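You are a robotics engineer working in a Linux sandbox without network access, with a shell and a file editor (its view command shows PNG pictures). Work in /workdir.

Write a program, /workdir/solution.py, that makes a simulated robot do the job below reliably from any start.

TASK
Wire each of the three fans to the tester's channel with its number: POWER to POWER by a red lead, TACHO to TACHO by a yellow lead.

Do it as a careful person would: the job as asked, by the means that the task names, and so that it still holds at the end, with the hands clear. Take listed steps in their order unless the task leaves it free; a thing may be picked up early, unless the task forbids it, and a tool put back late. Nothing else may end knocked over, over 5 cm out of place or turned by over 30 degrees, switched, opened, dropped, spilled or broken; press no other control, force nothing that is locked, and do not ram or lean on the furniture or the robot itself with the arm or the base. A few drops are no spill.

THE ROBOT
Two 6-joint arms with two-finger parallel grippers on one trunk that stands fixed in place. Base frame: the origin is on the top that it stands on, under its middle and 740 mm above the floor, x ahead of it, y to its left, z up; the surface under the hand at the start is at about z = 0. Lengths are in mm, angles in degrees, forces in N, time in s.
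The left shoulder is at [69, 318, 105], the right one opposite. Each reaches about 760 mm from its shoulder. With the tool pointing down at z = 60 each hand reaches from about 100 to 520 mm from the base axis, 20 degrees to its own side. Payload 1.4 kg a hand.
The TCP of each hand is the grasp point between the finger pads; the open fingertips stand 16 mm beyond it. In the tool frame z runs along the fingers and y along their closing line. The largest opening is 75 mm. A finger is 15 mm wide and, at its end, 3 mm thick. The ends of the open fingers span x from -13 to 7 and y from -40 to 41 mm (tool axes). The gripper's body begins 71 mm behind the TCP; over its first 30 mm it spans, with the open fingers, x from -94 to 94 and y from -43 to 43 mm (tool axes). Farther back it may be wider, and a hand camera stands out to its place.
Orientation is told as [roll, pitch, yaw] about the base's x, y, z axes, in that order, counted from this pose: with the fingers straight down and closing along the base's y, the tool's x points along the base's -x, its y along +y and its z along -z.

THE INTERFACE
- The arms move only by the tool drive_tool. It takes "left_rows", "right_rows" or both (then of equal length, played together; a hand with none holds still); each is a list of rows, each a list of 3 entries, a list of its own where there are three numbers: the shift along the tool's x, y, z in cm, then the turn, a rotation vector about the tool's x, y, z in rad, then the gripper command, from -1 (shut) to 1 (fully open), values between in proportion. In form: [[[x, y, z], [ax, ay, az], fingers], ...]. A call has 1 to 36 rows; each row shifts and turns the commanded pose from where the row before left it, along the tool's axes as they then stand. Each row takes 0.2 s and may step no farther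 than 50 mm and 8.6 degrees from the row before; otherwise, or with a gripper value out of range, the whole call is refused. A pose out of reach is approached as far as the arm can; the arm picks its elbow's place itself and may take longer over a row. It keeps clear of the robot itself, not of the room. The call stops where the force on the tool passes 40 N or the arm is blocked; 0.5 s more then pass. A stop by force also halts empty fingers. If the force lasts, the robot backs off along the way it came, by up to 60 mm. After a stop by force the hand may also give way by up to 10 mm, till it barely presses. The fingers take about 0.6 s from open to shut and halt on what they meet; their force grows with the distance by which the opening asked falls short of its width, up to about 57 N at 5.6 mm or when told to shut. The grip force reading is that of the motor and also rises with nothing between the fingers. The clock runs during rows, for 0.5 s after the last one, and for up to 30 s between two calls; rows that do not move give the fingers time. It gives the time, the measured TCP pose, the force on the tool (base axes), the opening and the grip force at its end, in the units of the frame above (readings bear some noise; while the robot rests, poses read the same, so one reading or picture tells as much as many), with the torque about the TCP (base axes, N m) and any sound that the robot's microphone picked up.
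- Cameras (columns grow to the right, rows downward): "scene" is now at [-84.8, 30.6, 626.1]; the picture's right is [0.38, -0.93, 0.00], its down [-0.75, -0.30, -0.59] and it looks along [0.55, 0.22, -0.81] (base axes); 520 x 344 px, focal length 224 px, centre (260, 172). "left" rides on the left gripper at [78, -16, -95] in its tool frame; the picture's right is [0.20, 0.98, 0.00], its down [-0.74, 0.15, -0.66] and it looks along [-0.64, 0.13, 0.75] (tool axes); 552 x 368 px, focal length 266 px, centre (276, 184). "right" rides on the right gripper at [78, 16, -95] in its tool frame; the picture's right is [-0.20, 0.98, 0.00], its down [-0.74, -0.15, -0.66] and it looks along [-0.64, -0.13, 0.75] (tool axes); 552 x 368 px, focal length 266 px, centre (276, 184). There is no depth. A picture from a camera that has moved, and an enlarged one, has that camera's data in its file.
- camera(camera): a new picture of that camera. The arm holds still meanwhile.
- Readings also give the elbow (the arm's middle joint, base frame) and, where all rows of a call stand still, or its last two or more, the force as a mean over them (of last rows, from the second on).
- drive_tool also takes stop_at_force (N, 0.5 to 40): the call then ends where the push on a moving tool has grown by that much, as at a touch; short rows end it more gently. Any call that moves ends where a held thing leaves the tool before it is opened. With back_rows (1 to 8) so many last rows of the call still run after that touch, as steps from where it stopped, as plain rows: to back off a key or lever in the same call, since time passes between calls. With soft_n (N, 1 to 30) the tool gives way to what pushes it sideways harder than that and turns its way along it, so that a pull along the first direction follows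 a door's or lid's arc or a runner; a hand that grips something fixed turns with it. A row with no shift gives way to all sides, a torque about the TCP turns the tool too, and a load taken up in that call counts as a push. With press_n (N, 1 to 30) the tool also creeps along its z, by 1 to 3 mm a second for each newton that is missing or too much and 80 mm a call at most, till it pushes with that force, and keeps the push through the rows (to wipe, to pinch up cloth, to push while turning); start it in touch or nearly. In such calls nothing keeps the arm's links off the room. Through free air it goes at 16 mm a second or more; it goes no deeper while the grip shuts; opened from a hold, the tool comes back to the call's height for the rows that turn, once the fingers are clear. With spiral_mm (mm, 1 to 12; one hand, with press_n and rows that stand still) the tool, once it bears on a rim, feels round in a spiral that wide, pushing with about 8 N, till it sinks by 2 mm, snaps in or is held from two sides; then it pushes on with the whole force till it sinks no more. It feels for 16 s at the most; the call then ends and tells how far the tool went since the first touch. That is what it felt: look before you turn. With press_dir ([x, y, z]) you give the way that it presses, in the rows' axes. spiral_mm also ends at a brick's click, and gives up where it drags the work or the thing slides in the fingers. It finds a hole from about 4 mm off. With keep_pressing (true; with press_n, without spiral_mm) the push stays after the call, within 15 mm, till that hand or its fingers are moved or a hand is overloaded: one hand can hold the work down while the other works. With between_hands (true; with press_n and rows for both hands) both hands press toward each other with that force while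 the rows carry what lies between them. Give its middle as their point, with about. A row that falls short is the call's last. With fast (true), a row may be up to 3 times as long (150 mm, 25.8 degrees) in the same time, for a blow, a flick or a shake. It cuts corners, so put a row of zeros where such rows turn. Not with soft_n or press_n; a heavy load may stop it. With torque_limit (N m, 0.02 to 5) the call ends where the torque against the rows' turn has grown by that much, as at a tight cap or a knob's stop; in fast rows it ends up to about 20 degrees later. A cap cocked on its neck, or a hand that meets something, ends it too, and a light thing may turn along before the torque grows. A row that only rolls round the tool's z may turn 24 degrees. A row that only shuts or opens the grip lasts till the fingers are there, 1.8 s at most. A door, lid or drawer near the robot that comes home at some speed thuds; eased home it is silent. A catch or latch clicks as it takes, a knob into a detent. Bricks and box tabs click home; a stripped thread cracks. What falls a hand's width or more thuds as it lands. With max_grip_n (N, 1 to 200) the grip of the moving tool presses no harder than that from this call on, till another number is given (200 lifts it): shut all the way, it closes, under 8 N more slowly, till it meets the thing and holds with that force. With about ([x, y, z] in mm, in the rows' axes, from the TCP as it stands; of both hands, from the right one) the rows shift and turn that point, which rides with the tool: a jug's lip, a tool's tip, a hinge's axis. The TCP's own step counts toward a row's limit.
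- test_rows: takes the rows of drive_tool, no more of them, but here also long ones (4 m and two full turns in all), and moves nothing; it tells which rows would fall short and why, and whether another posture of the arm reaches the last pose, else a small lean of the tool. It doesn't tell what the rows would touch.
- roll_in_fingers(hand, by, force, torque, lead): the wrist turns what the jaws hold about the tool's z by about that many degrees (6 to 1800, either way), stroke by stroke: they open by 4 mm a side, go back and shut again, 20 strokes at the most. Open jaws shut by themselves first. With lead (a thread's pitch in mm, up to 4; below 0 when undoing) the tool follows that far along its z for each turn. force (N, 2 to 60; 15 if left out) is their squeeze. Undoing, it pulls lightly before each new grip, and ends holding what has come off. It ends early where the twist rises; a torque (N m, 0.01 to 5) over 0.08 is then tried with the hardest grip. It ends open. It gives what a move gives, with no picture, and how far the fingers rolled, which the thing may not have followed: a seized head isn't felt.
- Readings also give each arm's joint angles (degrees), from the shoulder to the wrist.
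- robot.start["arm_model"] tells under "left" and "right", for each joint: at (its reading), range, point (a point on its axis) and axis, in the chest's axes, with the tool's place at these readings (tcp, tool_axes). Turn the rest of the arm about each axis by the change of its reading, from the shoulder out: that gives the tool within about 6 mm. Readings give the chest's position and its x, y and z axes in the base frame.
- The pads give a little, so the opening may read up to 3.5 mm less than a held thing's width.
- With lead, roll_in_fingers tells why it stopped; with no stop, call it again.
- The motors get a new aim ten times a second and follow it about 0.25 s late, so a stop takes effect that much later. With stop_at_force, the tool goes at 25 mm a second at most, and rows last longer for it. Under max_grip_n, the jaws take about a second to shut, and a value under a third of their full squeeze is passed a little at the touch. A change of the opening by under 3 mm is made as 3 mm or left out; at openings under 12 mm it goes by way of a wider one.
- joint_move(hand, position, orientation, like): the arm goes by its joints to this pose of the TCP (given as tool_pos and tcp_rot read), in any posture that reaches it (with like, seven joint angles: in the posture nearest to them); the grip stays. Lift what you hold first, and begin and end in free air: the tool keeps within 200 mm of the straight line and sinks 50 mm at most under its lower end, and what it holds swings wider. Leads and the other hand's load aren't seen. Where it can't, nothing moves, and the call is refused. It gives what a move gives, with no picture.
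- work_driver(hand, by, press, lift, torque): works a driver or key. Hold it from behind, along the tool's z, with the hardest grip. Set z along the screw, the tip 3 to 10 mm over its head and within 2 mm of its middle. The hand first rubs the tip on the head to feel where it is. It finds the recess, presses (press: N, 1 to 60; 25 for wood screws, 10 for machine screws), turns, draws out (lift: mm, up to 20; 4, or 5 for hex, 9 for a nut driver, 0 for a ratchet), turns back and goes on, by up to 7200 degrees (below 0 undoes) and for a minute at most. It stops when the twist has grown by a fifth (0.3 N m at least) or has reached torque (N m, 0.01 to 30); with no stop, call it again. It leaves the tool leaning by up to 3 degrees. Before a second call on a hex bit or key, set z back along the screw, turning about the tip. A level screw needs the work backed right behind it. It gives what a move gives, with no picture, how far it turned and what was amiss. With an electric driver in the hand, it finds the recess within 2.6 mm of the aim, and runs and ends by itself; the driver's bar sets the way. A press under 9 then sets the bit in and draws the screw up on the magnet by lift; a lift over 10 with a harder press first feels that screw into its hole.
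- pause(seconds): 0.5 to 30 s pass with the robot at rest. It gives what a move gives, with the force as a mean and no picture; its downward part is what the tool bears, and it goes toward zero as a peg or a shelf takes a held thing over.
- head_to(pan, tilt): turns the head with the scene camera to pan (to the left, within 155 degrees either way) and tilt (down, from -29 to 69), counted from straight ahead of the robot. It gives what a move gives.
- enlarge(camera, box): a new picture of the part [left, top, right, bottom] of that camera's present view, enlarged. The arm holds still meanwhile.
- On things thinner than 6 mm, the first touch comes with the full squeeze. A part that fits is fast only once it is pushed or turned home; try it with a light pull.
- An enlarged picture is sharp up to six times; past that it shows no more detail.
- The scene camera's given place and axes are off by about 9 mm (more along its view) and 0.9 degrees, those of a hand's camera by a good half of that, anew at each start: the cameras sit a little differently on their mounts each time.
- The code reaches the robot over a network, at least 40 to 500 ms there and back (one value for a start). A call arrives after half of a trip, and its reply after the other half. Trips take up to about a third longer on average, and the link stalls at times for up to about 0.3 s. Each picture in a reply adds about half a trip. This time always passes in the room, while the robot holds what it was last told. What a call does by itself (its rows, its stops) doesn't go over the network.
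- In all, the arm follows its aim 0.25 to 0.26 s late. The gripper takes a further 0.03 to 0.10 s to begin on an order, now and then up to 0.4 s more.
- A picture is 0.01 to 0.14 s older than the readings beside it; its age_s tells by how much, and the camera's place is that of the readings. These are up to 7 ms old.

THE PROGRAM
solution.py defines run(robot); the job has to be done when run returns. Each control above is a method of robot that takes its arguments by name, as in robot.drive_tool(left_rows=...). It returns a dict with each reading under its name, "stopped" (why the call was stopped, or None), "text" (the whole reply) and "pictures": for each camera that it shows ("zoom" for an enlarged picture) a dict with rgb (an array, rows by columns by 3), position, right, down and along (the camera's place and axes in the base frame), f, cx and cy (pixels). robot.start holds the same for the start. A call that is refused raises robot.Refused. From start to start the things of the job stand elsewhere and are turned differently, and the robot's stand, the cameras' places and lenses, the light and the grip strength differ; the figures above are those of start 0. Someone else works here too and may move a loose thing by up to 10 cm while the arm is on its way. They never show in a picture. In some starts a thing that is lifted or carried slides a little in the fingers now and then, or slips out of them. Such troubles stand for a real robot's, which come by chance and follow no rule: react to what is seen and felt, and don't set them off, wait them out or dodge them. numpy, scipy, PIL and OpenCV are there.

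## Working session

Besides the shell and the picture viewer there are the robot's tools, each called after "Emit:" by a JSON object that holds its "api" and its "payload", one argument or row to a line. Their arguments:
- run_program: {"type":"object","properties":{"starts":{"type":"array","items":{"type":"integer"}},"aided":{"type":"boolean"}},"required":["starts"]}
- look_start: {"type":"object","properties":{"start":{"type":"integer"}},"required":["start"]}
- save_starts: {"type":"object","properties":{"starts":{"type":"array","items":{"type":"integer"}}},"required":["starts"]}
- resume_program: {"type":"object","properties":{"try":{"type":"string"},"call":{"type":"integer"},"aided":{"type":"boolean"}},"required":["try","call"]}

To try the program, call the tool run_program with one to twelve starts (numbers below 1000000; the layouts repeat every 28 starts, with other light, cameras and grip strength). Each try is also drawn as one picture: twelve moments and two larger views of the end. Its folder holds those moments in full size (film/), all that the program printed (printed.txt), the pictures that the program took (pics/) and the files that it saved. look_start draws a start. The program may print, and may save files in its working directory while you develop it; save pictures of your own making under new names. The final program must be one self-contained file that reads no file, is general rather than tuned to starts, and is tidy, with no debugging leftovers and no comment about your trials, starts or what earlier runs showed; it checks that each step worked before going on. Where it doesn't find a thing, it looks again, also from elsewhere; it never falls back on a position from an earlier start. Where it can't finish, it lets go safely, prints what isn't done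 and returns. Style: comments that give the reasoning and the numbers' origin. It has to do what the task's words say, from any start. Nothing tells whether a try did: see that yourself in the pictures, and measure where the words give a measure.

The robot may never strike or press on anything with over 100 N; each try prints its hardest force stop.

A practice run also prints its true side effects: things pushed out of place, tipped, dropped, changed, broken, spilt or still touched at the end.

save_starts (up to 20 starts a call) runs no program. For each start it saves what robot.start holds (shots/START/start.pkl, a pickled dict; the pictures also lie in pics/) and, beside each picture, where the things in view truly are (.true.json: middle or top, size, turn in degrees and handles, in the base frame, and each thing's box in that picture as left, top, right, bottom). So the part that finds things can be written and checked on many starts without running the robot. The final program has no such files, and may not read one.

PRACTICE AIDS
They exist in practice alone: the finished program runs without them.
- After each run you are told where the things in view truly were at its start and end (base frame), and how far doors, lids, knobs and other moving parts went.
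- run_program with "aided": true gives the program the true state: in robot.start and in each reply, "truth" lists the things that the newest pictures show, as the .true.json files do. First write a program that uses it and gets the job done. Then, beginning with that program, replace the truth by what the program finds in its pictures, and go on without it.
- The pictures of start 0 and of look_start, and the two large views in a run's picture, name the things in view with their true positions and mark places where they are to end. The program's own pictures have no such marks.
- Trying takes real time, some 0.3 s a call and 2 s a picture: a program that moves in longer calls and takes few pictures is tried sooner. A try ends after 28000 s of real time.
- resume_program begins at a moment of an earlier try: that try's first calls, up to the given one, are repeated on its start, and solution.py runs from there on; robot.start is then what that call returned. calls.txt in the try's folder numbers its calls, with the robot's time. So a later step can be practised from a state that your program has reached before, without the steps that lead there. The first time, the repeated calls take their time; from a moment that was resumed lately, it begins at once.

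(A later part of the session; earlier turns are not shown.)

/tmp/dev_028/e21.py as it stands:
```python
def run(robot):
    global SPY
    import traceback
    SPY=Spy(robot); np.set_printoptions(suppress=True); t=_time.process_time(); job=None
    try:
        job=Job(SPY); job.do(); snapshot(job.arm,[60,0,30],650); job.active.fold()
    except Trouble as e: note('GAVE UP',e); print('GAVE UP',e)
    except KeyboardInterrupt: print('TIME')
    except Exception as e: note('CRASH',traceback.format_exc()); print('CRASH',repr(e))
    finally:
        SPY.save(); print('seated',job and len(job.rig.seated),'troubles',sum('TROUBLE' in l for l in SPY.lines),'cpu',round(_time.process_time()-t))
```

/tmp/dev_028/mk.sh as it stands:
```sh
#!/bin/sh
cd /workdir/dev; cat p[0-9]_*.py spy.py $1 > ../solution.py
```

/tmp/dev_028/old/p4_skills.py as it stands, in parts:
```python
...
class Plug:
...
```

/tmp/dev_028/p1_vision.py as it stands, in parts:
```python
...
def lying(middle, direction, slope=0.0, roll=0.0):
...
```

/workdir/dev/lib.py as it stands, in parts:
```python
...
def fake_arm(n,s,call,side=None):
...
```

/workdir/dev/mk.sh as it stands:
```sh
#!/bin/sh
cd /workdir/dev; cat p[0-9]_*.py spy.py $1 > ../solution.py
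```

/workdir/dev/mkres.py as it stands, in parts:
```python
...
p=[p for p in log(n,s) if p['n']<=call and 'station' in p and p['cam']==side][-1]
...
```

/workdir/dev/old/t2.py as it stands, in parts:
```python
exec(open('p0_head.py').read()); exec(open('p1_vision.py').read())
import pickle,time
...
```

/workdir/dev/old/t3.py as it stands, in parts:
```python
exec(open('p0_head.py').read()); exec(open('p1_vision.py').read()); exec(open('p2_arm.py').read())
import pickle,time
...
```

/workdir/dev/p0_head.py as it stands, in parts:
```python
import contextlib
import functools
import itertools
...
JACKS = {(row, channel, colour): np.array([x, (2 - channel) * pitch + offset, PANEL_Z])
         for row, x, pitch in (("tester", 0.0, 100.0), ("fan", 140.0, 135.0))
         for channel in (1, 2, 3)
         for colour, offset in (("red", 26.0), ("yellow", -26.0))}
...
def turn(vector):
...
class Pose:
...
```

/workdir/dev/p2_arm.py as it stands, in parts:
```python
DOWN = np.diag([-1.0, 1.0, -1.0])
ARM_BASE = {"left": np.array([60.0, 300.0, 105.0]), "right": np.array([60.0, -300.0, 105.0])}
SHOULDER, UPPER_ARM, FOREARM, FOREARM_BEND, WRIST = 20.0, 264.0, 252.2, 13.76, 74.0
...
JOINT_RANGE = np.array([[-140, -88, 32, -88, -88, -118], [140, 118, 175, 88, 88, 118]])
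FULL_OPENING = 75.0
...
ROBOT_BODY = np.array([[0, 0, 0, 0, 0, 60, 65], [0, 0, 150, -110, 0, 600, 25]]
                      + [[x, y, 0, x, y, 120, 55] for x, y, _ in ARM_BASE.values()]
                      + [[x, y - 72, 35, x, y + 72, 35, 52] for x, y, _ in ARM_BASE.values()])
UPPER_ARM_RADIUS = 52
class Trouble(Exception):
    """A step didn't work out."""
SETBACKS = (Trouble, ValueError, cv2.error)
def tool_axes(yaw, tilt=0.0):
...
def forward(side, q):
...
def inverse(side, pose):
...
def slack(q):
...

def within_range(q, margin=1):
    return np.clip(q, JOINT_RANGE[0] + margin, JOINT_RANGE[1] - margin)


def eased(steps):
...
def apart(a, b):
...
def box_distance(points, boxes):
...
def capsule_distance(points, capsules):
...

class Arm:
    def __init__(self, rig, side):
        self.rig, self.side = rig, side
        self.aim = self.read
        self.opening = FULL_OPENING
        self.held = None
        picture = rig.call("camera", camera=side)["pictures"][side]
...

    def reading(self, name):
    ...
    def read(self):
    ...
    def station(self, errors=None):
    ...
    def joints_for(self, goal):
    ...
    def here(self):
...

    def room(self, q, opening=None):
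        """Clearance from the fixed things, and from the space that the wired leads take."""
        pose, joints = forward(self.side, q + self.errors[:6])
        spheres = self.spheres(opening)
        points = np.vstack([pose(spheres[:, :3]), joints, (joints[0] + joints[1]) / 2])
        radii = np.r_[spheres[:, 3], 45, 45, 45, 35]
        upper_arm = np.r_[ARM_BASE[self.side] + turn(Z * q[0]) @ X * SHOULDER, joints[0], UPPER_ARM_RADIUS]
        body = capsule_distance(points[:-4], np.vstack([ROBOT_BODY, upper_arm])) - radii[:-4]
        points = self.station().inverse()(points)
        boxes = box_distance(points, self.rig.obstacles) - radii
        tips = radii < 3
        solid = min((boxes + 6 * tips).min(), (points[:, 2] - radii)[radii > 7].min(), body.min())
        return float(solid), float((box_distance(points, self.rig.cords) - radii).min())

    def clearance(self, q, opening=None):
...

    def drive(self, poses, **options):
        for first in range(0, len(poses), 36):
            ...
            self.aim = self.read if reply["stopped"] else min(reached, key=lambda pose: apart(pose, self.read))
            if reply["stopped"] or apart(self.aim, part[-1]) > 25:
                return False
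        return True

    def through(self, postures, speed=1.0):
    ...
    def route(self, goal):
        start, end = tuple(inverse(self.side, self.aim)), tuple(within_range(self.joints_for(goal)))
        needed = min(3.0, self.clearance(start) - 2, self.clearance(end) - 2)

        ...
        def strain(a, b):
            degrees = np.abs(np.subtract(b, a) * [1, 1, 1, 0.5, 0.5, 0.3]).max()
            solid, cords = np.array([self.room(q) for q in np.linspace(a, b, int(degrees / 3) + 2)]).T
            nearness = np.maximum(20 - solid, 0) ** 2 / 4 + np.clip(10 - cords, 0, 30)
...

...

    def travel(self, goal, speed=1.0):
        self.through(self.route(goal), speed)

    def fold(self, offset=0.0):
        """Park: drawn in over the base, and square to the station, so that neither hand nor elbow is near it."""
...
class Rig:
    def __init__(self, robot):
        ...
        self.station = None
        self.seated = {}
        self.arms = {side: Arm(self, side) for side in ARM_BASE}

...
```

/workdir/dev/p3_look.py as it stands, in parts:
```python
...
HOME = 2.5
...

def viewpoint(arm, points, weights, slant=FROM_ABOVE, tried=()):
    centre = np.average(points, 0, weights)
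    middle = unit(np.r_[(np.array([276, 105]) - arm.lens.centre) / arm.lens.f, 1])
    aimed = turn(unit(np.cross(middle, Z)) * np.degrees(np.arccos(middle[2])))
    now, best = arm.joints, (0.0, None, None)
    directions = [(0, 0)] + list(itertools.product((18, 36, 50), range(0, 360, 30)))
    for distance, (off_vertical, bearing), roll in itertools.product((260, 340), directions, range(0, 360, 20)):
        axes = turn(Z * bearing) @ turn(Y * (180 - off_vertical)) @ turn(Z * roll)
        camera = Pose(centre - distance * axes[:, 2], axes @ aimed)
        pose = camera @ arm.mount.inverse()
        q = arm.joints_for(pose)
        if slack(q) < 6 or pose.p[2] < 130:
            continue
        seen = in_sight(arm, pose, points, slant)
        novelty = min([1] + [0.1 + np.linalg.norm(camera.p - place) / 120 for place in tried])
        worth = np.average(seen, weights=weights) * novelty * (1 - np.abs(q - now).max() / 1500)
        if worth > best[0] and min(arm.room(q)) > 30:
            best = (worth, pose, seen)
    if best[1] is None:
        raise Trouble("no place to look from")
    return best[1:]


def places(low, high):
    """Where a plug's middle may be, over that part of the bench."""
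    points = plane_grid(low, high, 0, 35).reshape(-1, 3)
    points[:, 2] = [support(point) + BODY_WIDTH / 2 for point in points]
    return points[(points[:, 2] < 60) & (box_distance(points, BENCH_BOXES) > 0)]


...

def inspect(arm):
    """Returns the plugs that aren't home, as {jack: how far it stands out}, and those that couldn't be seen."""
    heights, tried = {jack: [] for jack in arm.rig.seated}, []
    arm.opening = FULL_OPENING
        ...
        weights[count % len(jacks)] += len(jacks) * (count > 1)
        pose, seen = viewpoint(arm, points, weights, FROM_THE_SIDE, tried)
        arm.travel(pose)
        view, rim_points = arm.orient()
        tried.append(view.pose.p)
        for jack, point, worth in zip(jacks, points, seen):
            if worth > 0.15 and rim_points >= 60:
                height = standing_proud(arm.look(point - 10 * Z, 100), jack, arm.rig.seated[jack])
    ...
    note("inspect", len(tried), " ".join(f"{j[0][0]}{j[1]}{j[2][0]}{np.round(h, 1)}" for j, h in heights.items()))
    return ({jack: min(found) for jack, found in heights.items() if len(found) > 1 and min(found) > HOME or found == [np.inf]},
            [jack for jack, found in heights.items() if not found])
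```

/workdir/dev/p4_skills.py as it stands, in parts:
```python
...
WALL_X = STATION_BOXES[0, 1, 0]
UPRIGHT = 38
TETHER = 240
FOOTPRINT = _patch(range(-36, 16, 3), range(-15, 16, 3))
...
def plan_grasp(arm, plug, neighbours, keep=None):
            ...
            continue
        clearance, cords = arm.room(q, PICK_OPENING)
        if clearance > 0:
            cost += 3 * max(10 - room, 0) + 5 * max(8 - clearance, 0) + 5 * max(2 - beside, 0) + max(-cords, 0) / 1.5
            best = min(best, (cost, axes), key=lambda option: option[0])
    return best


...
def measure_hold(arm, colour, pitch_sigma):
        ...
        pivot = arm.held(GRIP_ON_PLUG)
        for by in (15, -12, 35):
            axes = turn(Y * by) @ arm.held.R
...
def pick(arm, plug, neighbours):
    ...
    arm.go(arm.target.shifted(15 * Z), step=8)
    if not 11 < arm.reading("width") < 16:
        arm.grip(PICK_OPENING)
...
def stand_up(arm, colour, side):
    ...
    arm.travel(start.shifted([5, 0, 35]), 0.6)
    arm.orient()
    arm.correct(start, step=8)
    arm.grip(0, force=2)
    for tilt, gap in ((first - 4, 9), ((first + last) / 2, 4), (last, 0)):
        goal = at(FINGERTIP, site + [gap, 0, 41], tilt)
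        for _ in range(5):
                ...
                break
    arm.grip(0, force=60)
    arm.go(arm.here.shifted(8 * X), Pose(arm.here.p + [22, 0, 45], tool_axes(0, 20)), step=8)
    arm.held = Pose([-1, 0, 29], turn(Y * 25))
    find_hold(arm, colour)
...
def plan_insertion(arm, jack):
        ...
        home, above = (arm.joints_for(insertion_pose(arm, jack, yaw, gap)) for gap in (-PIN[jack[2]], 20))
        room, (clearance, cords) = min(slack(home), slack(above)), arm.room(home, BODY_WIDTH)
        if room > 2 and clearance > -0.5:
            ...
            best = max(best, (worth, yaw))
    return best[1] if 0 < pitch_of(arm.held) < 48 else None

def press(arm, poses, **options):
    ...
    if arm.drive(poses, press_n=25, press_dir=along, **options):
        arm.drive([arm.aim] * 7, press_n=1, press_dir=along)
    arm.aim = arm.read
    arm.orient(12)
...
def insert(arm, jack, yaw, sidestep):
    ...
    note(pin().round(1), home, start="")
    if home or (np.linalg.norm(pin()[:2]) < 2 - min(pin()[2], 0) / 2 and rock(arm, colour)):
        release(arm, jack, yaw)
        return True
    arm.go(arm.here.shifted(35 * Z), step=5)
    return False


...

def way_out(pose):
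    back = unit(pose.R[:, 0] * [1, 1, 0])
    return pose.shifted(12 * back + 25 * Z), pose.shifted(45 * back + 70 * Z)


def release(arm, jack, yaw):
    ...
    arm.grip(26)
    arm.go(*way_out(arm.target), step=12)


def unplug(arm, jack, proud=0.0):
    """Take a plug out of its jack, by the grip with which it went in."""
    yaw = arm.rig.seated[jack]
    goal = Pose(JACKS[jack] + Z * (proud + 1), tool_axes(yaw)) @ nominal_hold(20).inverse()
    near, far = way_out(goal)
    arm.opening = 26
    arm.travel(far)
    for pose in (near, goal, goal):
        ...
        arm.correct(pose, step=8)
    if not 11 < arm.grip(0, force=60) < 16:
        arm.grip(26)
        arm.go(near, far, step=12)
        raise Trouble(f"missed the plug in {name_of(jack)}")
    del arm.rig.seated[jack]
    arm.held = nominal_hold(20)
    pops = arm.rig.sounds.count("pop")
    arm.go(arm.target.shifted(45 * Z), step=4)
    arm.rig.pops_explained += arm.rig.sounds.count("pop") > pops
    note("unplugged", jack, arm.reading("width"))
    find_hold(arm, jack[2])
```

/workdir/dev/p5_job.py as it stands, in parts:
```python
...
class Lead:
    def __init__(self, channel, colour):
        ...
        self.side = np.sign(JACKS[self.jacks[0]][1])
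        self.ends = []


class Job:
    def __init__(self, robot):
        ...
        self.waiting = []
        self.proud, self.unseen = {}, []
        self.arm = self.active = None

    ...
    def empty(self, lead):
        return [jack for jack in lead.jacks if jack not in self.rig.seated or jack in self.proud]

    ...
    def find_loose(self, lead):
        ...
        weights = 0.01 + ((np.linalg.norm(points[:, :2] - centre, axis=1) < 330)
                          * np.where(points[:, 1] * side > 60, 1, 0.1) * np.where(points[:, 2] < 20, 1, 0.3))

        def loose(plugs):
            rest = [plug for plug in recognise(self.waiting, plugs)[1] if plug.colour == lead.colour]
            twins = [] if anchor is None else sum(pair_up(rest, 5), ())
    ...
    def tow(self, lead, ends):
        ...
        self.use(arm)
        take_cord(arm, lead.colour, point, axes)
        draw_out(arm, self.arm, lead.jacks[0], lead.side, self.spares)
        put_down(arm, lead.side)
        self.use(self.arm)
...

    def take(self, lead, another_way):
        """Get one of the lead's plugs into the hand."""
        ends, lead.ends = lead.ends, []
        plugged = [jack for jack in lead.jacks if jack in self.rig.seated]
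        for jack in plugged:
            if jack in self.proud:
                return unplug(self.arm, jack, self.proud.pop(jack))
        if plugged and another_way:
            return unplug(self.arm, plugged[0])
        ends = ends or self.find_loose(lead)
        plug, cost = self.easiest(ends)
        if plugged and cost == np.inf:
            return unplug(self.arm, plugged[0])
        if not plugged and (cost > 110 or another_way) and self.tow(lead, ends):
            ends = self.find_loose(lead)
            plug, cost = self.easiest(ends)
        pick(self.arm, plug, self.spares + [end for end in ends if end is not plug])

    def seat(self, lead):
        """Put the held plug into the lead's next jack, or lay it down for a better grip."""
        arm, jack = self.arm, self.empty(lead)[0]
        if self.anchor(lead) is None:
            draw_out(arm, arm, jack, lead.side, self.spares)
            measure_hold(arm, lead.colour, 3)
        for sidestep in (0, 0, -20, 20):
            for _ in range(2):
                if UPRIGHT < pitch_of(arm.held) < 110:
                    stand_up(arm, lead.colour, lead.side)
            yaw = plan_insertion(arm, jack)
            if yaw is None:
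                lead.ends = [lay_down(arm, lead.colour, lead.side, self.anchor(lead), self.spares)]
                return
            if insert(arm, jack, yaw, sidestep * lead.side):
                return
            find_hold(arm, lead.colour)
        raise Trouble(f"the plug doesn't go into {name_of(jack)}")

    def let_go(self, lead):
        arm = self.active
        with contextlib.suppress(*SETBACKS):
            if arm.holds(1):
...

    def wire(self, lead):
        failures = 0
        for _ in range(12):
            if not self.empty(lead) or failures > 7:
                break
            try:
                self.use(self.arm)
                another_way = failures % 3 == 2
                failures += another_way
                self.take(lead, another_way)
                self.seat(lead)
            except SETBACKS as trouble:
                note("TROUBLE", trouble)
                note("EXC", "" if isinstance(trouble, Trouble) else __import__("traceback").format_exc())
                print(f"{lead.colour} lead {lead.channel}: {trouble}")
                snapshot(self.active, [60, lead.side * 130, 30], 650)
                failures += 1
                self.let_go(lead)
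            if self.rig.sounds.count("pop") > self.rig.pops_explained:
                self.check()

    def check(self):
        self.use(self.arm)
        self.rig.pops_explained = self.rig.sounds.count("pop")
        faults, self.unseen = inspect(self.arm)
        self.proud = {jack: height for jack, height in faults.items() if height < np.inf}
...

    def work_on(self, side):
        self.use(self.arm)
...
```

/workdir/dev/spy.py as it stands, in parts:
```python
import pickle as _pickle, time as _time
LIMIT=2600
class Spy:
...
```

View /workdir/view/a.png

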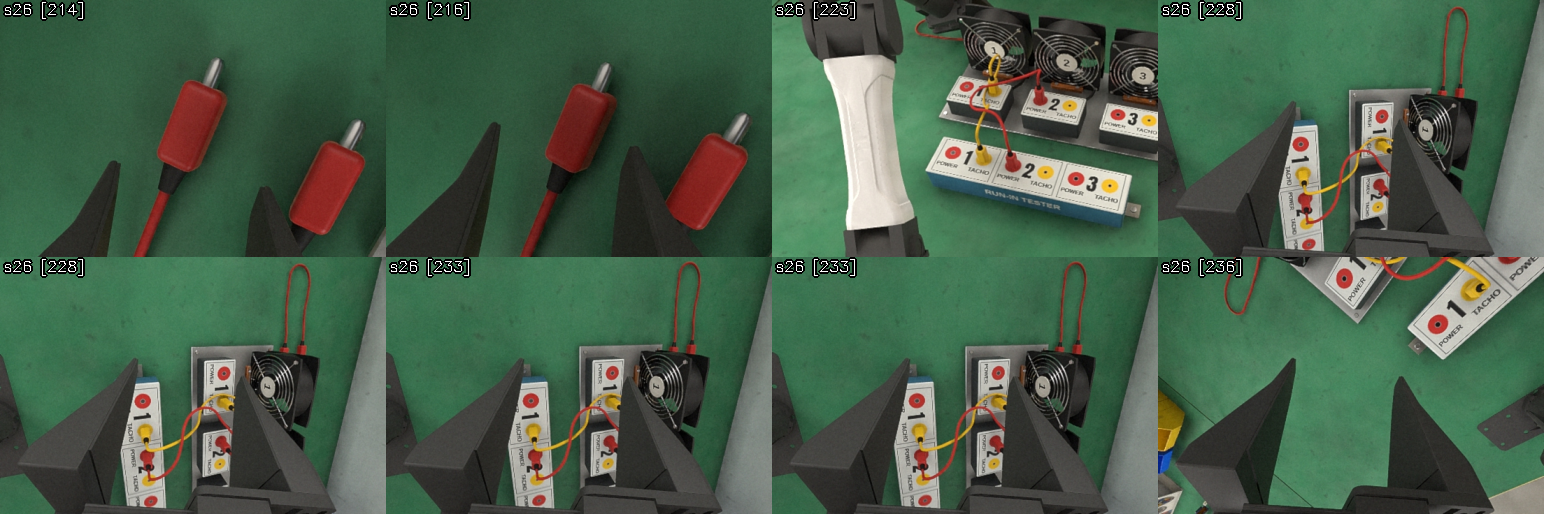

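```bash
cd /workdir/dev; mkdir -p /tmp/dev_034; cp p*.py spy.py e21.py /tmp/dev_034/; grep -h "passed its limit" ../runs/034_start{12,26}/detail.txt | cut -c1-220; grep -h "insert ('tester', 2, 'red')" ../runs/034_start27/detail.txt; python3 - <<'E'
import re
def sub(f,a,b,n=1):
    s=open(f).read(); assert s.count(a)==n,(f,a,s.count(a)); open(f,'w').write(s.replace(a,b))
f='p2_arm.py'
sub(f,'''def within_range(q, margin=1):
    return np.clip(q, JOINT_RANGE[0] + margin, JOINT_RANGE[1] - margin)
''','''def within_range(q, margin=1):
    overstretch = max(JOINT_RANGE[0, 2] + margin - q[2], 0)
    return np.clip(q + overstretch * np.array([0, -0.5, 1, -0.5, 0, 0]), JOINT_RANGE[0] + margin, JOINT_RANGE[1] - margin)
''')
sub(f,'''        self.aim = self.read
        self.opening = FULL_OPENING
''','''        self.aim, self.adrift = self.read, False
        self.opening = FULL_OPENING
''')
sub(f,'''            if reply["stopped"] or apart(self.aim, part[-1]) > 25:
                return False
        return True
''','''            self.adrift |= bool(short or reply["stopped"] or "press_n" in options)
            if reply["stopped"] or apart(self.aim, part[-1]) > 25:
                return False
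        return True

    def regain_aim(self):
        angles = Rotation.from_matrix(self.aim.R @ DOWN.T).as_euler("xyz", degrees=True)
        with contextlib.suppress(Trouble):
            reply = self.rig.call("joint_move", hand=self.side, position=self.aim.p.tolist(), orientation=angles.tolist(),
                                  like=list(self.reading("joint angles")))
            self.adrift = bool(reply["stopped"])
        if self.adrift:
            note("still adrift")
            self.aim = self.read if self.rig.reply["stopped"] else self.aim
''')
sub(f,'''    def travel(self, goal, speed=1.0):
''','''    def travel(self, goal, speed=1.0):
        if self.adrift:
            self.regain_aim()
''')
sub(f,'''        self.seated = {}
''','''        self.seated, self.proud = {}, {}
''')
f='p3_look.py'
sub(f,'''def inspect(arm):''','''def inspect(arm, seated):''')
sub(f,'''{jack: [] for jack in arm.rig.seated}''','''{jack: [] for jack in seated}''')
sub(f,'''        pose, seen = viewpoint(arm, points, weights, FROM_THE_SIDE, tried)
        arm.travel(pose)
''','''        try:
            pose, seen = viewpoint(arm, points, weights, FROM_THE_SIDE, tried)
        except Trouble:
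            break
        arm.travel(pose)
''')
f='p4_skills.py'
sub(f,'''5 * max(2 - beside, 0) + max(-cords, 0) / 1.5
''','''5 * max(2 - beside, 0) + max(-cords, 0) / 1.5
            cost += 4 * max(50 - q[2], 0)
''')
sub(f,"for by in (15, -12, 35):","for by in (15, -12, 35, 60, 85):")
sub(f,'''    arm.orient()
    arm.correct(start, step=8)
''','''    arm.orient()
    if arm.here(tip)[0] < WALL_X + 6:
        arm.correct(start.shifted([5, 0, 35]), step=8)
    arm.correct(start, step=8)
''')
sub(f,'''        arm.drive([arm.aim] * 7, press_n=1, press_dir=along)
''','''        arm.drive([arm.aim.shifted(arm.aim.R @ along * depth) for depth in range(1, 7)], stop_at_force=0.5)
''')
sub(f,'''    if home or (np.linalg.norm(pin()[:2]) < 2 - min(pin()[2], 0) / 2 and rock(arm, colour)):
        release(arm, jack, yaw)
        return True
''','''    if home or (np.linalg.norm(pin()[:2]) < 2 - min(pin()[2], 0) / 2 and rock(arm, colour)):
        release(arm, jack, yaw)
        if not home:
            verify(arm, [jack])
        return True
''')
sub(f,'''def way_out(pose):
    back = unit(pose.R[:, 0] * [1, 1, 0])
    return pose.shifted(12 * back + 25 * Z), pose.shifted(45 * back + 70 * Z)
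''','''def way_out(arm, pose):
    back = unit(pose.R[:, 0] * [1, 1, 0])
    ways = [(pose.shifted(12 * share * back + 25 * Z), pose.shifted(45 * share * back + 70 * Z)) for share in (1, 0.5, 0)]
    return max(ways, key=lambda way: min(3, *(arm.clearance(arm.joints_for(stop)) for stop in way)))
''')
sub(f,"way_out(arm.target)","way_out(arm, arm.target)")
sub(f,'''def unplug(arm, jack, proud=0.0):''','''def unplug(arm, jack):''')
sub(f,'''Z * (proud + 1), tool_axes(yaw)) @ nominal_hold(20).inverse()
    near, far = way_out(goal)
    arm.opening = 26
''','''Z * (arm.rig.proud.get(jack, 0) + 1), tool_axes(yaw)) @ nominal_hold(20).inverse()
    arm.opening = 26
    near, far = way_out(arm, goal)
''')
sub(f,'''    if not 11 < arm.grip(0, force=60) < 16:
''','''    arm.grip(0, force=60)
    if not arm.holds(11):
''')
sub(f,'''    del arm.rig.seated[jack]
''','''    del arm.rig.seated[jack]
    arm.rig.proud.pop(jack, None)
''')
sub(f,'''    note("unplugged", jack, arm.reading("width"))
    find_hold(arm, jack[2])''','''    note("unplugged", jack, arm.reading("width"))''')
f='p3_look.py'
sub(f,'''def inspect(arm, seated):
    """Returns the plugs that aren't home, as {jack: how far it stands out}, and those that couldn't be seen."""
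''','''def verify(arm, seated):
    """Returns the plugs that couldn't be seen."""
''')
sub(f,'''    return ({jack: min(found) for jack, found in heights.items() if len(found) > 1 and min(found) > HOME or found == [np.inf]},
            [jack for jack, found in heights.items() if not found])
''','''    for jack, found in heights.items():
        if found:
            arm.rig.proud.pop(jack, None)
        if found and min(found) == np.inf:
            del arm.rig.seated[jack]
        elif len(found) > 1 and min(found) > HOME:
            arm.rig.proud[jack] = min(found)
    return [jack for jack, found in heights.items() if not found]
''')
f='p5_job.py'
sub(f,'''        self.ends = []
''','''        self.ends, self.last_seen = [], []
''')
sub(f,"        self.proud, self.unseen = {}, []\n","        self.unseen = []\n")
sub(f,"or jack in self.proud]","or jack in self.rig.proud]")
sub(f,'''np.where(points[:, 2] < 20, 1, 0.3))
''','''np.where(points[:, 2] < 20, 1, 0.3))
        for plug in lead.last_seen:
            weights += 20 * (np.linalg.norm(points - plug.p, axis=1) < 50)
''')
sub(f,'''        take_cord(arm, lead.colour, point, axes)
''','''        take_cord(arm, lead.colour, point, axes)
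        lead.last_seen = []
''')
s=open(f).read()
a=s.index('    def take(self'); b=s.index('    def let_go')
s=s[:a]+'''    def take(self, lead, another_way):
        """Get one of the lead's plugs into the hand."""
        arm, ends, lead.ends = self.arm, lead.ends, []
        plugged = sorted((jack for jack in lead.jacks if jack in self.rig.seated), key=lambda jack: jack not in self.rig.proud)
        if not plugged or not (another_way or plugged[0] in self.rig.proud):
            lead.last_seen = ends = ends or self.find_loose(lead)
            plug, cost = self.easiest(ends)
            if not plugged and (cost > 110 or another_way) and self.tow(lead, ends):
                lead.last_seen = ends = self.find_loose(lead)
                plug, cost = self.easiest(ends)
            if not plugged or cost < np.inf:
                pick(arm, plug, self.spares + [end for end in ends if end is not plug])
                lead.last_seen = []
                if not plugged:
                    self.hang_free(lead)
                return
        unplug(arm, plugged[0])
        self.hang_free(lead)
        if another_way and len(plugged) == 2:
            lay_down(arm, lead.colour, lead.side, self.anchor(lead), self.spares)
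            unplug(arm, plugged[1])
            self.hang_free(lead)

    def hang_free(self, lead):
        arm, anchor = self.arm, self.anchor(lead)
        if anchor is None:
            draw_out(arm, arm, lead.jacks[0], lead.side, self.spares)
        else:
            note("hang free")
            arm.travel(aloft(arm, anchor, 330), 0.6)
        if not measure_hold(arm, lead.colour, 3):
            find_hold(arm, lead.colour)

    def seat(self, lead):
        """Put the held plug into the lead's next jack, or lay it down for a better grip. Returns whether it is home."""
        arm, jack = self.arm, self.empty(lead)[0]
        for attempt, sidestep in enumerate((0, 0, -20, 20)):
            if attempt % 2:
                self.hang_free(lead)
            elif attempt:
                find_hold(arm, lead.colour)
            for _ in range(2):
                if UPRIGHT < pitch_of(arm.held) < 110:
                    stand_up(arm, lead.colour, lead.side)
            yaw = plan_insertion(arm, jack)
            if yaw is None:
                lead.ends = [lay_down(arm, lead.colour, lead.side, self.anchor(lead), self.spares)]
                return False
            if insert(arm, jack, yaw, sidestep * lead.side):
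                return jack not in self.empty(lead)
        raise Trouble(f"the plug doesn't go into {name_of(jack)}")

'''+s[b:]
a=s.index('    def wire(self'); b=s.index('    def work_on')
s=s[:a]+'''    def wire(self, lead):
        failures = 0
        for _ in range(14):
            if not self.empty(lead) or failures == 7:
                break
            try:
                self.use(self.arm)
                self.take(lead, another_way=failures % 3 == 2)
                failures = 0 if self.seat(lead) else failures + 1
            except SETBACKS as trouble:
                note("TROUBLE", trouble)
                note("EXC", "" if isinstance(trouble, Trouble) else __import__("traceback").format_exc())
                print(f"{lead.colour} lead {lead.channel}: {trouble}")
                snapshot(self.active, [60, lead.side * 130, 30], 650)
                failures += 1
                self.let_go(lead)
            if self.rig.sounds.count("pop") > self.rig.pops_explained:
                self.check()

    def check(self):
        self.use(self.arm)
        self.rig.pops_explained = self.rig.sounds.count("pop")
        self.unseen = verify(self.arm, list(self.rig.seated))

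'''+s[b:]
open(f,'w').write(s)
E
cat mkres.py; sh mk.sh e21.py; python3 names.py ../solution.py
```

```text
[211] drive l t421.4 [-17.  72.  69.] yaw 9 tilt 27 F[-2.0, 0.9, 1.4] w12.8 {'press_n': 25} stopped in row 8 (left hand): the force on the tool passed its limit at 40 N (the readings are from after the  ['heard=snap']
*[161] drive l t344.2 [130. 109.  63.] yaw -0 tilt 19 F[-1.1, -0.2, -0.3] w25.8  stopped in row 1 (left hand): the force on the tool passed its limit at 40 N (the readings are from after the  
*[128] insert ('tester', 2, 'red') yaw 0 tip [ 0.2 -0.2 -1. ] 0.1 0 -> [ 0.4 -0.3 -9.6] True
*[717] insert ('tester', 2, 'red') yaw 0 tip [-0.1 -0.1 -1.3] 0.5 0 -> [ 0.3 -0.2 -9.6] True
# mkres.py RUN START CALL SIDE BODYFILE : a solution.py that goes on from that call with the state as it was
exec(open('/workdir/dev/lib.py').read())
import os
n,s,call=map(int,sys.argv[1:4]); side=sys.argv[4]
p=[p for p in log(n,s) if p['n']<=call and 'station' in p and p['cam']==side][-1]
L=lambda a:np.asarray(a).tolist()
body=open(sys.argv[5]).read()
open('/workdir/dev/e_res.py','w').write(f'''
def run(robot):
    global SPY
    import traceback
    SPY=Spy(robot); np.set_printoptions(suppress=True)
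    job=Job(SPY); rig=job.rig; arm=job.arm=job.active=rig.arms[{side!r}]
    P=lambda p,R:Pose(p,np.array(R))
    rig.station=P({L(p['station'][0])},{L(p['station'][1])}); arm.errors=np.r_[{L(p['errors'][:6])},0,0,0]
    arm.mount=arm.lens.pose=P({L(p['mount'][0])},{L(p['mount'][1])}); rig.seated={p['seated']!r}
    arm.held={'P(%s,%s)'%(L(p['held'][0]),L(p['held'][1])) if p['held'] else None}; arm.opening=0 if arm.held else arm.reading('width')
    arm.sightings=[(arm.joints,arm.here)]
    try:
'''+''.join('        '+l+'\n' for l in body.split('\n'))+'''
    except Exception as e: print(traceback.format_exc())
    finally:
        SPY.save(); print('\\n'.join(l[:170] for l in SPY.lines if l[0]=='*'))
''')
os.system('sh /workdir/dev/mk.sh e_res.py')
undefined set()
unused ['run']
```

```bash
cd /workdir; python3 - <<'E'
import glob,re,collections
W=collections.Counter(); Q=[]; 
for f in glob.glob('runs/03[0-4]_*/detail.txt')+glob.glob('runs/028_*/detail.txt'):
    L=open(f).read().split('\n')
    for i,l in enumerate(L):
        if "{'max_grip_n': 20}" in l and i+3<len(L):
            m=re.search(r' w([\d.]+)',L[i+1]); q=re.search(r'hold .* ([\d.]+)$',L[i+3])
            if m: 
                w=float(m[1]); W[round(w*2)/2]+=1
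                if 14<w<16 or (q and float(q[1])<.72): print(f[5:16],l[:6],w,q and q[1],end=' | ')
print(); print(sorted(W.items()))
E
```

```text
034_start25 [831]  13.2 0.0 | 034_start25 [1007] 15.3 0.4 | 034_start23 [229]  13.7 0.66 | 034_start16 [485]  13.1 0.0 | 034_start16 [1088] 13.4 0.57 | 028_start14 [226]  13.7 0.64 | 028_start9/ [486]  15.6 0.0 | 028_start6/ [211]  13.7 0.0 | 028_start8/ [569]  13.4 0.17 | 
[(0.0, 3), (0.5, 1), (13.0, 2), (13.5, 358), (14.0, 2), (15.5, 2), (16.0, 1), (19.0, 1), (23.5, 1)]
```

```bash
cd /workdir/dev; cat > ed.py <<'E'
def sub(f,a,b,n=1):
    s=open(f).read(); assert s.count(a)==n,(f,a,s.count(a)); open(f,'w').write(s.replace(a,b))
E
python3 - <<'E'
from ed import sub
f='p4_skills.py'
sub(f,'''if not 11 < arm.reading("width") < 16:''','''if not 11 < arm.reading("width") < PLUG_ALONE:''')
sub(f,"UPRIGHT = 38\n","PLUG_ALONE = 14.8\nUPRIGHT = 38\n")
sub(f,'''    return best[1] if 0 < pitch_of(arm.held) < 48 else None''','''    return best[1] if 0 < pitch_of(arm.held) < 48 and arm.reading("width") < PLUG_ALONE else None''')
f='p5_job.py'
sub(f,'''        if not measure_hold(arm, lead.colour, 3):
            find_hold(arm, lead.colour)
''','''        measure_hold(arm, lead.colour, 3)
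''')
sub(f,'''            if attempt % 2:
                self.hang_free(lead)
            elif attempt:
                find_hold(arm, lead.colour)
''','')
sub(f,'''                return jack not in self.empty(lead)
''','''                return jack not in self.empty(lead)
            if not measure_hold(arm, lead.colour, 15) or attempt == 1:
                self.hang_free(lead)
''')
E
cat > /tmp/t.py <<'E'
exec(open('/workdir/dev/lib.py').read())
a=fake_arm(34,12,306); a.held=None; a.opening=26
print(a.here.p, [ [round(a.clearance(a.joints_for(s)),1) for s in (a.here.shifted(12*k*unit(a.here.R[:,0]*[1,1,0])+25*Z),a.here.shifted(45*k*unit(a.here.R[:,0]*[1,1,0])+70*Z))] for k in (1,.5,0)], [p.p for p in way_out(a,a.here)], a.joints)
for s,c in ((25,222),(26,210),(22,222)):
    a=fake_arm(34,s,c-3,'left'); a.held=None
    for x,y,h in {25:[(363,162,-82),(316,155,-84)],26:[(344,189,-90),(296,189,-89)],22:[]}[s]:
        p=Plug('red',lying(np.array([x,y,7.]),h),1); print(s,p,plan_grasp(a,p,[])[0],plan_tow(a,[p])[0])
# elbows at grasps in general
E
python3 /tmp/t.py; G='survey|tow|grasp' ../n.sh 34 22 | sed -n '1p;8,12p'; for s in 4 5; do tail -12 ../runs/034_start$s/detail.txt | cut -c1-120; done
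```

```text
[-18.47397581 132.41673607  62.77480621] [[1.1, 8.2], [3.8, 11.7], [6.9, 19.8]] [array([-24.09454597, 134.51654345,  87.77480621]), array([-39.55111392, 140.29101375, 132.77480621])] [ 21.98786336 -40.88344935 150.69067009  37.23488428  26.09789611  33.46864223]
25 r(363,162,7)@-82q100 93.45209282196879 39.41665495106473
25 r(316,155,7)@-84q100 inf 20.0
26 r(344,189,7)@-90q100 140.46541236368688 33.0
26 r(296,189,7)@-89q100 inf 18.0
[15] survey 2 [r(351,204,7)@-80q100, r(303,196,8)@-80q98, r(-79,238,8)@-69q100, r(-123,221,9)@-69q100, y(27,257,10)@-116q100, y(71,237,10)@-116q100]
[251] grasp r(351,200,2)@-80q97 yaw 119 tilt/lean [-31.  -9.] cost 75
[301] survey 1 [r(36,294,7)@145q100]
[303] grasp r(35,297,7)@145q96 yaw -35 tilt/lean [0. 3.] cost 31
[353] survey 2 [y(-64,-251,10)@117q100, y(-22,-229,9)@118q100, y(288,-221,1)@119/s-23r-18q51, r(145,-279,7)@91q100, r(97,-279,7)@90q100, y(238,-233,7)@104q100]
[355] grasp y(-68,-252,9)@117q100 yaw -63 tilt/lean [ 0. -1.] cost 31
[631] drive l t1230.1 [ -14. -131.   87.] yaw 20 tilt 18 F[0.9, 0.2, 0.5] w13.1   
[632] orient 270
[632] set in [-0.5 -0.6  0.8]
[633] drive l t1231.7 [ -13. -131.   84.] yaw 20 tilt 19 F[0.7, -0.4, 2.3] w13.1   
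[634] orient 258
[634] set in [-0.6 -0.2 -1.2]
[635] drive l t1235.5 [ -14. -131.   72.] yaw 19 tilt 19 F[0.0, 1.5, -0.4] w13.1 {'press_n': 25, 'spiral_mm': 4} stopped
[636] orient 226
*[636] insert ('tester', 3, 'yellow') yaw 20 tip [-0.6 -0.2 -1.2] 0.1 0 -> [  0.5   0.4 -14.1] True
[637] drive l t1236.9 [ -13. -130.   71.] yaw 20 tilt 19 F[0.7, 1.4, 0.7] w26.2   
[638] drive l t1240.4 [ -55. -145.  138.] yaw 20 tilt 19 F[-0.2, 1.8, -1.8] w26.2   
*[639] GAVE UP no place to look from
[625] orient 249
[626] drive r t1239.4 [ -13. -131.   88.] yaw 20 tilt 19 F[-0.2, 0.5, 0.2] w12.9   
[627] orient 244
[628] drive r t1241.3 [ -13. -131.   83.] yaw 20 tilt 19 F[1.8, -1.9, 2.8] w12.9   
[629] orient 252
[629] set in [-0.4 -0.1 -2.1]
[630] drive r t1245.0 [ -13. -130.   72.] yaw 20 tilt 19 F[-0.2, 0.8, -2.0] w12.9 {'press_n': 25, 'spiral_mm': 4} stoppe
[631] orient 246
*[631] insert ('tester', 3, 'yellow') yaw 20 tip [-0.4 -0.1 -2.1] 0.2 0 -> [ -0.5  -0.3 -13.5] True
[632] drive r t1246.4 [ -14. -130.   72.] yaw 20 tilt 20 F[0.0, -1.2, 0.7] w25.9   
[633] drive r t1249.9 [ -56. -146.  139.] yaw 20 tilt 19 F[-0.3, 1.4, -0.7] w25.9   
*[634] GAVE UP no place to look from
```

```bash
cd /workdir/dev; python3 - <<'E'
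from ed import sub
f='p2_arm.py'
s=open(f).read()
a=s.index('    def room(self'); b=s.index('    def drive(')
s=s[:a]+'''    def room(self, q, opening=None):
        """Clearance from the fixed things, from the robot itself, and from the space that the wired leads take."""
        pose, joints = forward(self.side, q + self.errors[:6])
        spheres = self.spheres(opening)
        points = np.vstack([pose(spheres[:, :3]), joints, (joints[0] + joints[1]) / 2])
        radii = np.r_[spheres[:, 3], 45, 45, 45, 35]
        upper_arm = np.r_[ARM_BASE[self.side] + turn(Z * q[0]) @ X * SHOULDER, joints[0], UPPER_ARM_RADIUS]
        robot = capsule_distance(points[:-4], np.vstack([ROBOT_BODY, upper_arm])) - radii[:-4]
        points = self.station().inverse()(points)
        boxes = box_distance(points, self.rig.obstacles) - radii + 6 * (radii < 3)
        things = min(boxes.min(), (points[:, 2] - radii)[radii > 7].min())
        return Room(min(things, robot.min()), things, robot.min(), (box_distance(points, self.rig.cords) - radii).min())

'''+s[b:]
s=s.replace('''class Arm:''','''Room = collections.namedtuple("Room", "solid things robot cords")


class Arm:''')
s=s.replace("self.clearance(start) - 2, self.clearance(end) - 2","self.room(start).solid - 2, self.room(end).solid - 2")
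s=s.replace("solid, cords = np.array([self.room(q)","solid, _, _, cords = np.array([self.room(q)")
open(f,'w').write(s)
sub('p0_head.py','import contextlib\n','import collections\nimport contextlib\n')
import re
f='p4_skills.py'; s=open(f).read()
s=s.replace("clearance, cords = arm.room(","clearance, _, _, cords = arm.room(").replace("room, (clearance, cords) = ","room, (clearance, _, _, cords) = ")
s=s.replace("min(3, *(arm.clearance(arm.joints_for(stop)) for stop in way))","min(12, *(arm.room(arm.joints_for(stop)).robot for stop in way))")
out='';
while 'arm.clearance(' in s:
    i=s.index('arm.clearance('); j=i+len('arm.clearance('); d=1
    while d: d+={'(':1,')':-1}.get(s[j],0); j+=1
    s=s[:i]+'arm.room('+s[i+len('arm.clearance('):j]+'.solid'+s[j:]
open(f,'w').write(s)
sub('p3_look.py',"if worth > best[0] and min(arm.room(q)) > 30:","if worth > best[0] and np.all(np.greater(arm.room(q), (0, 30, 10, 30))):")
E
grep -n "clearance(" p*.py; cat > /tmp/t.py <<'E'
exec(open('/workdir/dev/lib.py').read())
for s,c,side in ((4,636,'left'),(5,631,'right'),(22,660,'left')):
    a=fake_arm(34,s,c); a.held=None; a.opening=75; a.rig.seated=dict.fromkeys(JACKS,0)
    print(s,a.base)
    pts=np.array([JACKS[j]+Z*28 for j in JACKS])
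    def tr(P,w):
        try:
            pose,seen=viewpoint(a,P,w,FROM_THE_SIDE); return pose.p.round(),seen.round(1),np.round(a.room(a.joints_for(pose)))
        except Trouble as e: return e
    print(*np.atleast_1d(np.array(tr(pts,np.ones(12)),object)))
    for j,p in zip(JACKS,pts): print(j,tr(p[None],np.ones(1)))
E
python3 /tmp/t.py
```

```text
4 [-162.1411274    52.96110239  105.        ]
no place to look from
('tester', 1, 'red') no place to look from
('tester', 1, 'yellow') no place to look from
('tester', 2, 'red') no place to look from
('tester', 2, 'yellow') no place to look from
('tester', 3, 'red') (array([-92., -58., 183.]), array([1.]), array([ 44., 113.,  44.,  58.]))
('tester', 3, 'yellow') (array([ -92., -110.,  183.]), array([1.]), array([ 75., 113.,  75.,  58.]))
('fan', 1, 'red') (array([ 49.,  36., 235.]), array([1.]), array([122., 124., 122.,  41.]))
('fan', 1, 'yellow') (array([ -1.,  46., 235.]), array([1.]), array([ 99., 123.,  99.,  41.]))
('fan', 2, 'red') (array([  1.,  90., 236.]), array([1.]), array([ 96., 120.,  96.,  38.]))
('fan', 2, 'yellow') (array([-13., -10., 235.]), array([1.]), array([ 80., 123.,  80.,  41.]))
('fan', 3, 'red') (array([-13., -93., 235.]), array([1.]), array([123., 123., 128.,  41.]))
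('fan', 3, 'yellow') (array([ -13., -145.,  235.]), array([1.]), array([108., 123., 108.,  41.]))
5 [-170.74465957    2.44991179  105.        ]
no place to look from
('tester', 1, 'red') (array([-85., 109., 179.]), array([1.]), array([ 48., 105.,  48.,  49.]))
('tester', 1, 'yellow') (array([-85.,  57., 179.]), array([1.]), array([ 27., 105.,  27.,  49.]))
('tester', 2, 'red') no place to look from
('tester', 2, 'yellow') no place to look from
('tester', 3, 'red') no place to look from
('tester', 3, 'yellow') (array([ -84., -111.,  180.]), array([1.]), array([ 44., 111.,  44.,  41.]))
('fan', 1, 'red') (array([ 22.,  74., 230.]), array([1.]), array([ 52., 122.,  52.,  37.]))
('fan', 1, 'yellow') (array([ 55.,  -9., 231.]), array([1.]), array([116., 116., 130.,  33.]))
('fan', 2, 'red') (array([  7., -34., 231.]), array([1.]), array([103., 115., 103.,  33.]))
('fan', 2, 'yellow') (array([  7., -86., 231.]), array([1.]), array([113., 115., 113.,  33.]))
('fan', 3, 'red') (array([ -5., -94., 231.]), array([1.]), array([110., 115., 110.,  33.]))
('fan', 3, 'yellow') (array([  -5., -146.,  231.]), array([1.]), array([115., 115., 130.,  33.]))
22 [-211.84946438  101.19550856  105.        ]
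[-86.  15. 238.] [1.  1.  1.  1.  1.  0.  0.  0.  0.  0.7 0.6 0.5] [ 98. 151.  98.  80.]
('tester', 1, 'red') (array([-82.,  84., 190.]), array([1.]), array([ 62., 107.,  62.,  39.]))
('tester', 1, 'yellow') (array([-92.,  68., 190.]), array([1.]), array([ 17., 121.,  17.,  54.]))
('tester', 2, 'red') (array([-92.,  31., 190.]), array([1.]), array([ 53., 118.,  53.,  57.]))
('tester', 2, 'yellow') (array([-94., -11., 187.]), array([1.]), array([ 74., 117.,  74.,  62.]))
('tester', 3, 'red') (array([-94., -59., 187.]), array([1.]), array([ 96., 117.,  96.,  62.]))
('tester', 3, 'yellow') (array([ -94., -111.,  187.]), array([1.]), array([ 69., 117.,  69.,  62.]))
('fan', 1, 'red') (array([  5.,  89., 241.]), array([1.]), array([102., 138., 102.,  57.]))
('fan', 1, 'yellow') (array([ -2.,  44., 238.]), array([1.]), array([127., 127., 135.,  45.]))
('fan', 2, 'red') (array([-16.,  41., 238.]), array([1.]), array([ 91., 126.,  91.,  45.]))
('fan', 2, 'yellow') (array([-16., -11., 238.]), array([1.]), array([124., 126., 124.,  45.]))
('fan', 3, 'red') (array([-16., -94., 238.]), array([1.]), array([126., 126., 153.,  45.]))
('fan', 3, 'yellow') (array([ 13., -61., 233.]), array([1.]), array([113., 113., 124.,  32.]))
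```

```bash
cd /workdir/dev; python3 - <<'E'
from ed import sub
f='p3_look.py'
s=open(f).read()
a=s.index('def viewpoint'); b=s.index('def places')
s=s[:a]+'''def viewpoint(arm, points, weights, slant=FROM_ABOVE, tried=()):
    centre = np.average(points, 0, weights)
    directions = [(0, 0)] + list(itertools.product((18, 36, 50), range(0, 360, 30)))
    now, best = arm.joints, (0.0, None, None)
    for distances, pixels in (((260, 340), [(276, 105)]), ((200, 300, 400), [(130, 120), (276, 70), (420, 120)])):
        for distance, pixel, (off_vertical, bearing) in itertools.product(distances, pixels, directions):
            ray = unit(np.r_[(pixel - arm.lens.centre) / arm.lens.f, 1])
            aimed = turn(unit(np.cross(ray, Z)) * np.degrees(np.arccos(ray[2])))
            for roll in range(0, 360, 20):
                axes = turn(Z * bearing) @ turn(Y * (180 - off_vertical)) @ turn(Z * roll)
                camera = Pose(centre - distance * axes[:, 2], axes @ aimed)
                pose = camera @ arm.mount.inverse()
                q = arm.joints_for(pose)
                if slack(q) < 6 or pose.p[2] < 130:
                    continue
                seen = in_sight(arm, pose, points, slant)
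                novelty = min([1] + [0.1 + np.linalg.norm(camera.p - place) / 120 for place in tried])
                worth = np.average(seen, weights=weights) * novelty * (1 - np.abs(q - now).max() / 1500)
                if worth > best[0] and np.all(np.greater(arm.room(q), (0, 30, 15, 30))):
                    best = (worth, pose, seen)
        if best[0] > 0.2:
            break
    if best[1] is None:
        raise Trouble("no place to look from")
    return best[1:]


'''+s[b:]
open(f,'w').write(s)
E
time python3 /tmp/t.py | grep -v "'fan'"
```

```text
4 [-162.1411274    52.96110239  105.        ]
[  44. -122.  232.] [0.6 1.  1.  1.  0.6 0.  0.  0.  0.  1.  1.  0. ] [117. 117. 154.  33.]
('tester', 1, 'red') (array([-20., -11., 220.]), array([1.]), array([ 87., 112.,  87.,  31.]))
('tester', 1, 'yellow') (array([ 51., -15., 247.]), array([0.7]), array([133., 133., 134.,  51.]))
('tester', 2, 'red') (array([ -0., -77., 247.]), array([0.7]), array([125., 133., 125.,  51.]))
('tester', 2, 'yellow') (array([ -86., -135.,  220.]), array([1.]), array([ 72., 133.,  72.,  66.]))
('tester', 3, 'red') (array([-92., -58., 183.]), array([1.]), array([ 44., 113.,  44.,  58.]))
('tester', 3, 'yellow') (array([ -92., -110.,  183.]), array([1.]), array([ 75., 113.,  75.,  58.]))
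5 [-170.74465957    2.44991179  105.        ]
[ -8. -72. 240.] [1.  1.  1.  0.9 0.  0.  0.  0.  0.  0.9 1.  0. ] [ 89. 113.  89.  32.]
('tester', 1, 'red') (array([-85., 109., 179.]), array([1.]), array([ 48., 105.,  48.,  49.]))
('tester', 1, 'yellow') (array([-85.,  57., 179.]), array([1.]), array([ 27., 105.,  27.,  49.]))
('tester', 2, 'red') (array([-77., -85., 217.]), array([1.]), array([ 62., 128.,  62.,  64.]))
('tester', 2, 'yellow') (array([ -77., -137.,  217.]), array([1.]), array([ 85., 128.,  85.,  64.]))
('tester', 3, 'red') (array([ -86., -198.,  201.]), array([1.]), array([114., 128., 114.,  61.]))
('tester', 3, 'yellow') (array([ -84., -111.,  180.]), array([1.]), array([ 44., 111.,  44.,  41.]))
22 [-211.84946438  101.19550856  105.        ]
[-86.  15. 238.] [1.  1.  1.  1.  1.  0.  0.  0.  0.  0.7 0.6 0.5] [ 98. 151.  98.  80.]
('tester', 1, 'red') (array([-82.,  84., 190.]), array([1.]), array([ 62., 107.,  62.,  39.]))
('tester', 1, 'yellow') (array([-92.,  68., 190.]), array([1.]), array([ 17., 121.,  17.,  54.]))
('tester', 2, 'red') (array([-92.,  31., 190.]), array([1.]), array([ 53., 118.,  53.,  57.]))
('tester', 2, 'yellow') (array([-94., -11., 187.]), array([1.]), array([ 74., 117.,  74.,  62.]))
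('tester', 3, 'red') (array([-94., -59., 187.]), array([1.]), array([ 96., 117.,  96.,  62.]))
('tester', 3, 'yellow') (array([ -94., -111.,  187.]), array([1.]), array([ 69., 117.,  69.,  62.]))
real	0m11.424s
user	0m11.528s
sys	0m0.071s
```

```bash
cd /workdir/dev; sed -i 's/(cost > 110 or another_way)/(cost > 85 or another_way)/' p5_job.py; sed -i 's/LIMIT=2600/LIMIT=2800/' spy.py; sh mk.sh e21.py; python3 names.py ../solution.py; python3 -m pyflakes ../solution.py 2>/dev/null | head; sed -n '/^def insert/,/^def rock/p' p4_skills.py | tail -16
```

```text
undefined set()
unused ['run']
        detail("set in", pin().round(1))
        if pin()[2] < 0.5 and np.linalg.norm(pin()[:2]) < 1.2:
            break
    note("insert", jack, "yaw", yaw, "tip", pin().round(1), round(lean, 1), 0, "->", end="")
    home = press(arm, [arm.aim] * 10, spiral_mm=4)
    note(pin().round(1), home, start="")
    if home or (np.linalg.norm(pin()[:2]) < 2 - min(pin()[2], 0) / 2 and rock(arm, colour)):
        release(arm, jack, yaw)
        if not home:
            verify(arm, [jack])
        return True
    arm.go(arm.here.shifted(35 * Z), step=5)
    return False


def rock(arm, colour):
```

```bash
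cd /workdir/dev; cat > e31.py <<'E'
def run(robot):
    global SPY
    import traceback
    SPY=Spy(robot); np.set_printoptions(suppress=True); job=None
    try:
        job=Job(SPY); job.begin(); job.use(job.arm); job.share_out(1); lead=job.waiting.pop(0)
        job.wire(lead); note('wired'); verify(job.arm,lead.jacks[:1])
        job.rig.proud[lead.jacks[0]]=1.0
        job.wire(lead); note('repaired')
        job.rig.proud[lead.jacks[1]]=1.0
        job.take(lead,True); note(job.seat(lead)); job.wire(lead); job.check()
    except Exception as e: note('CRASH',traceback.format_exc())
    finally:
        SPY.save(); print('\n'.join(l[:150] for l in SPY.lines if l[0]=='*' and 'push y' not in l))
E
sh mk.sh e31.py; python3 names.py ../solution.py
```

```text
undefined set()
unused ['run', 'do']
```

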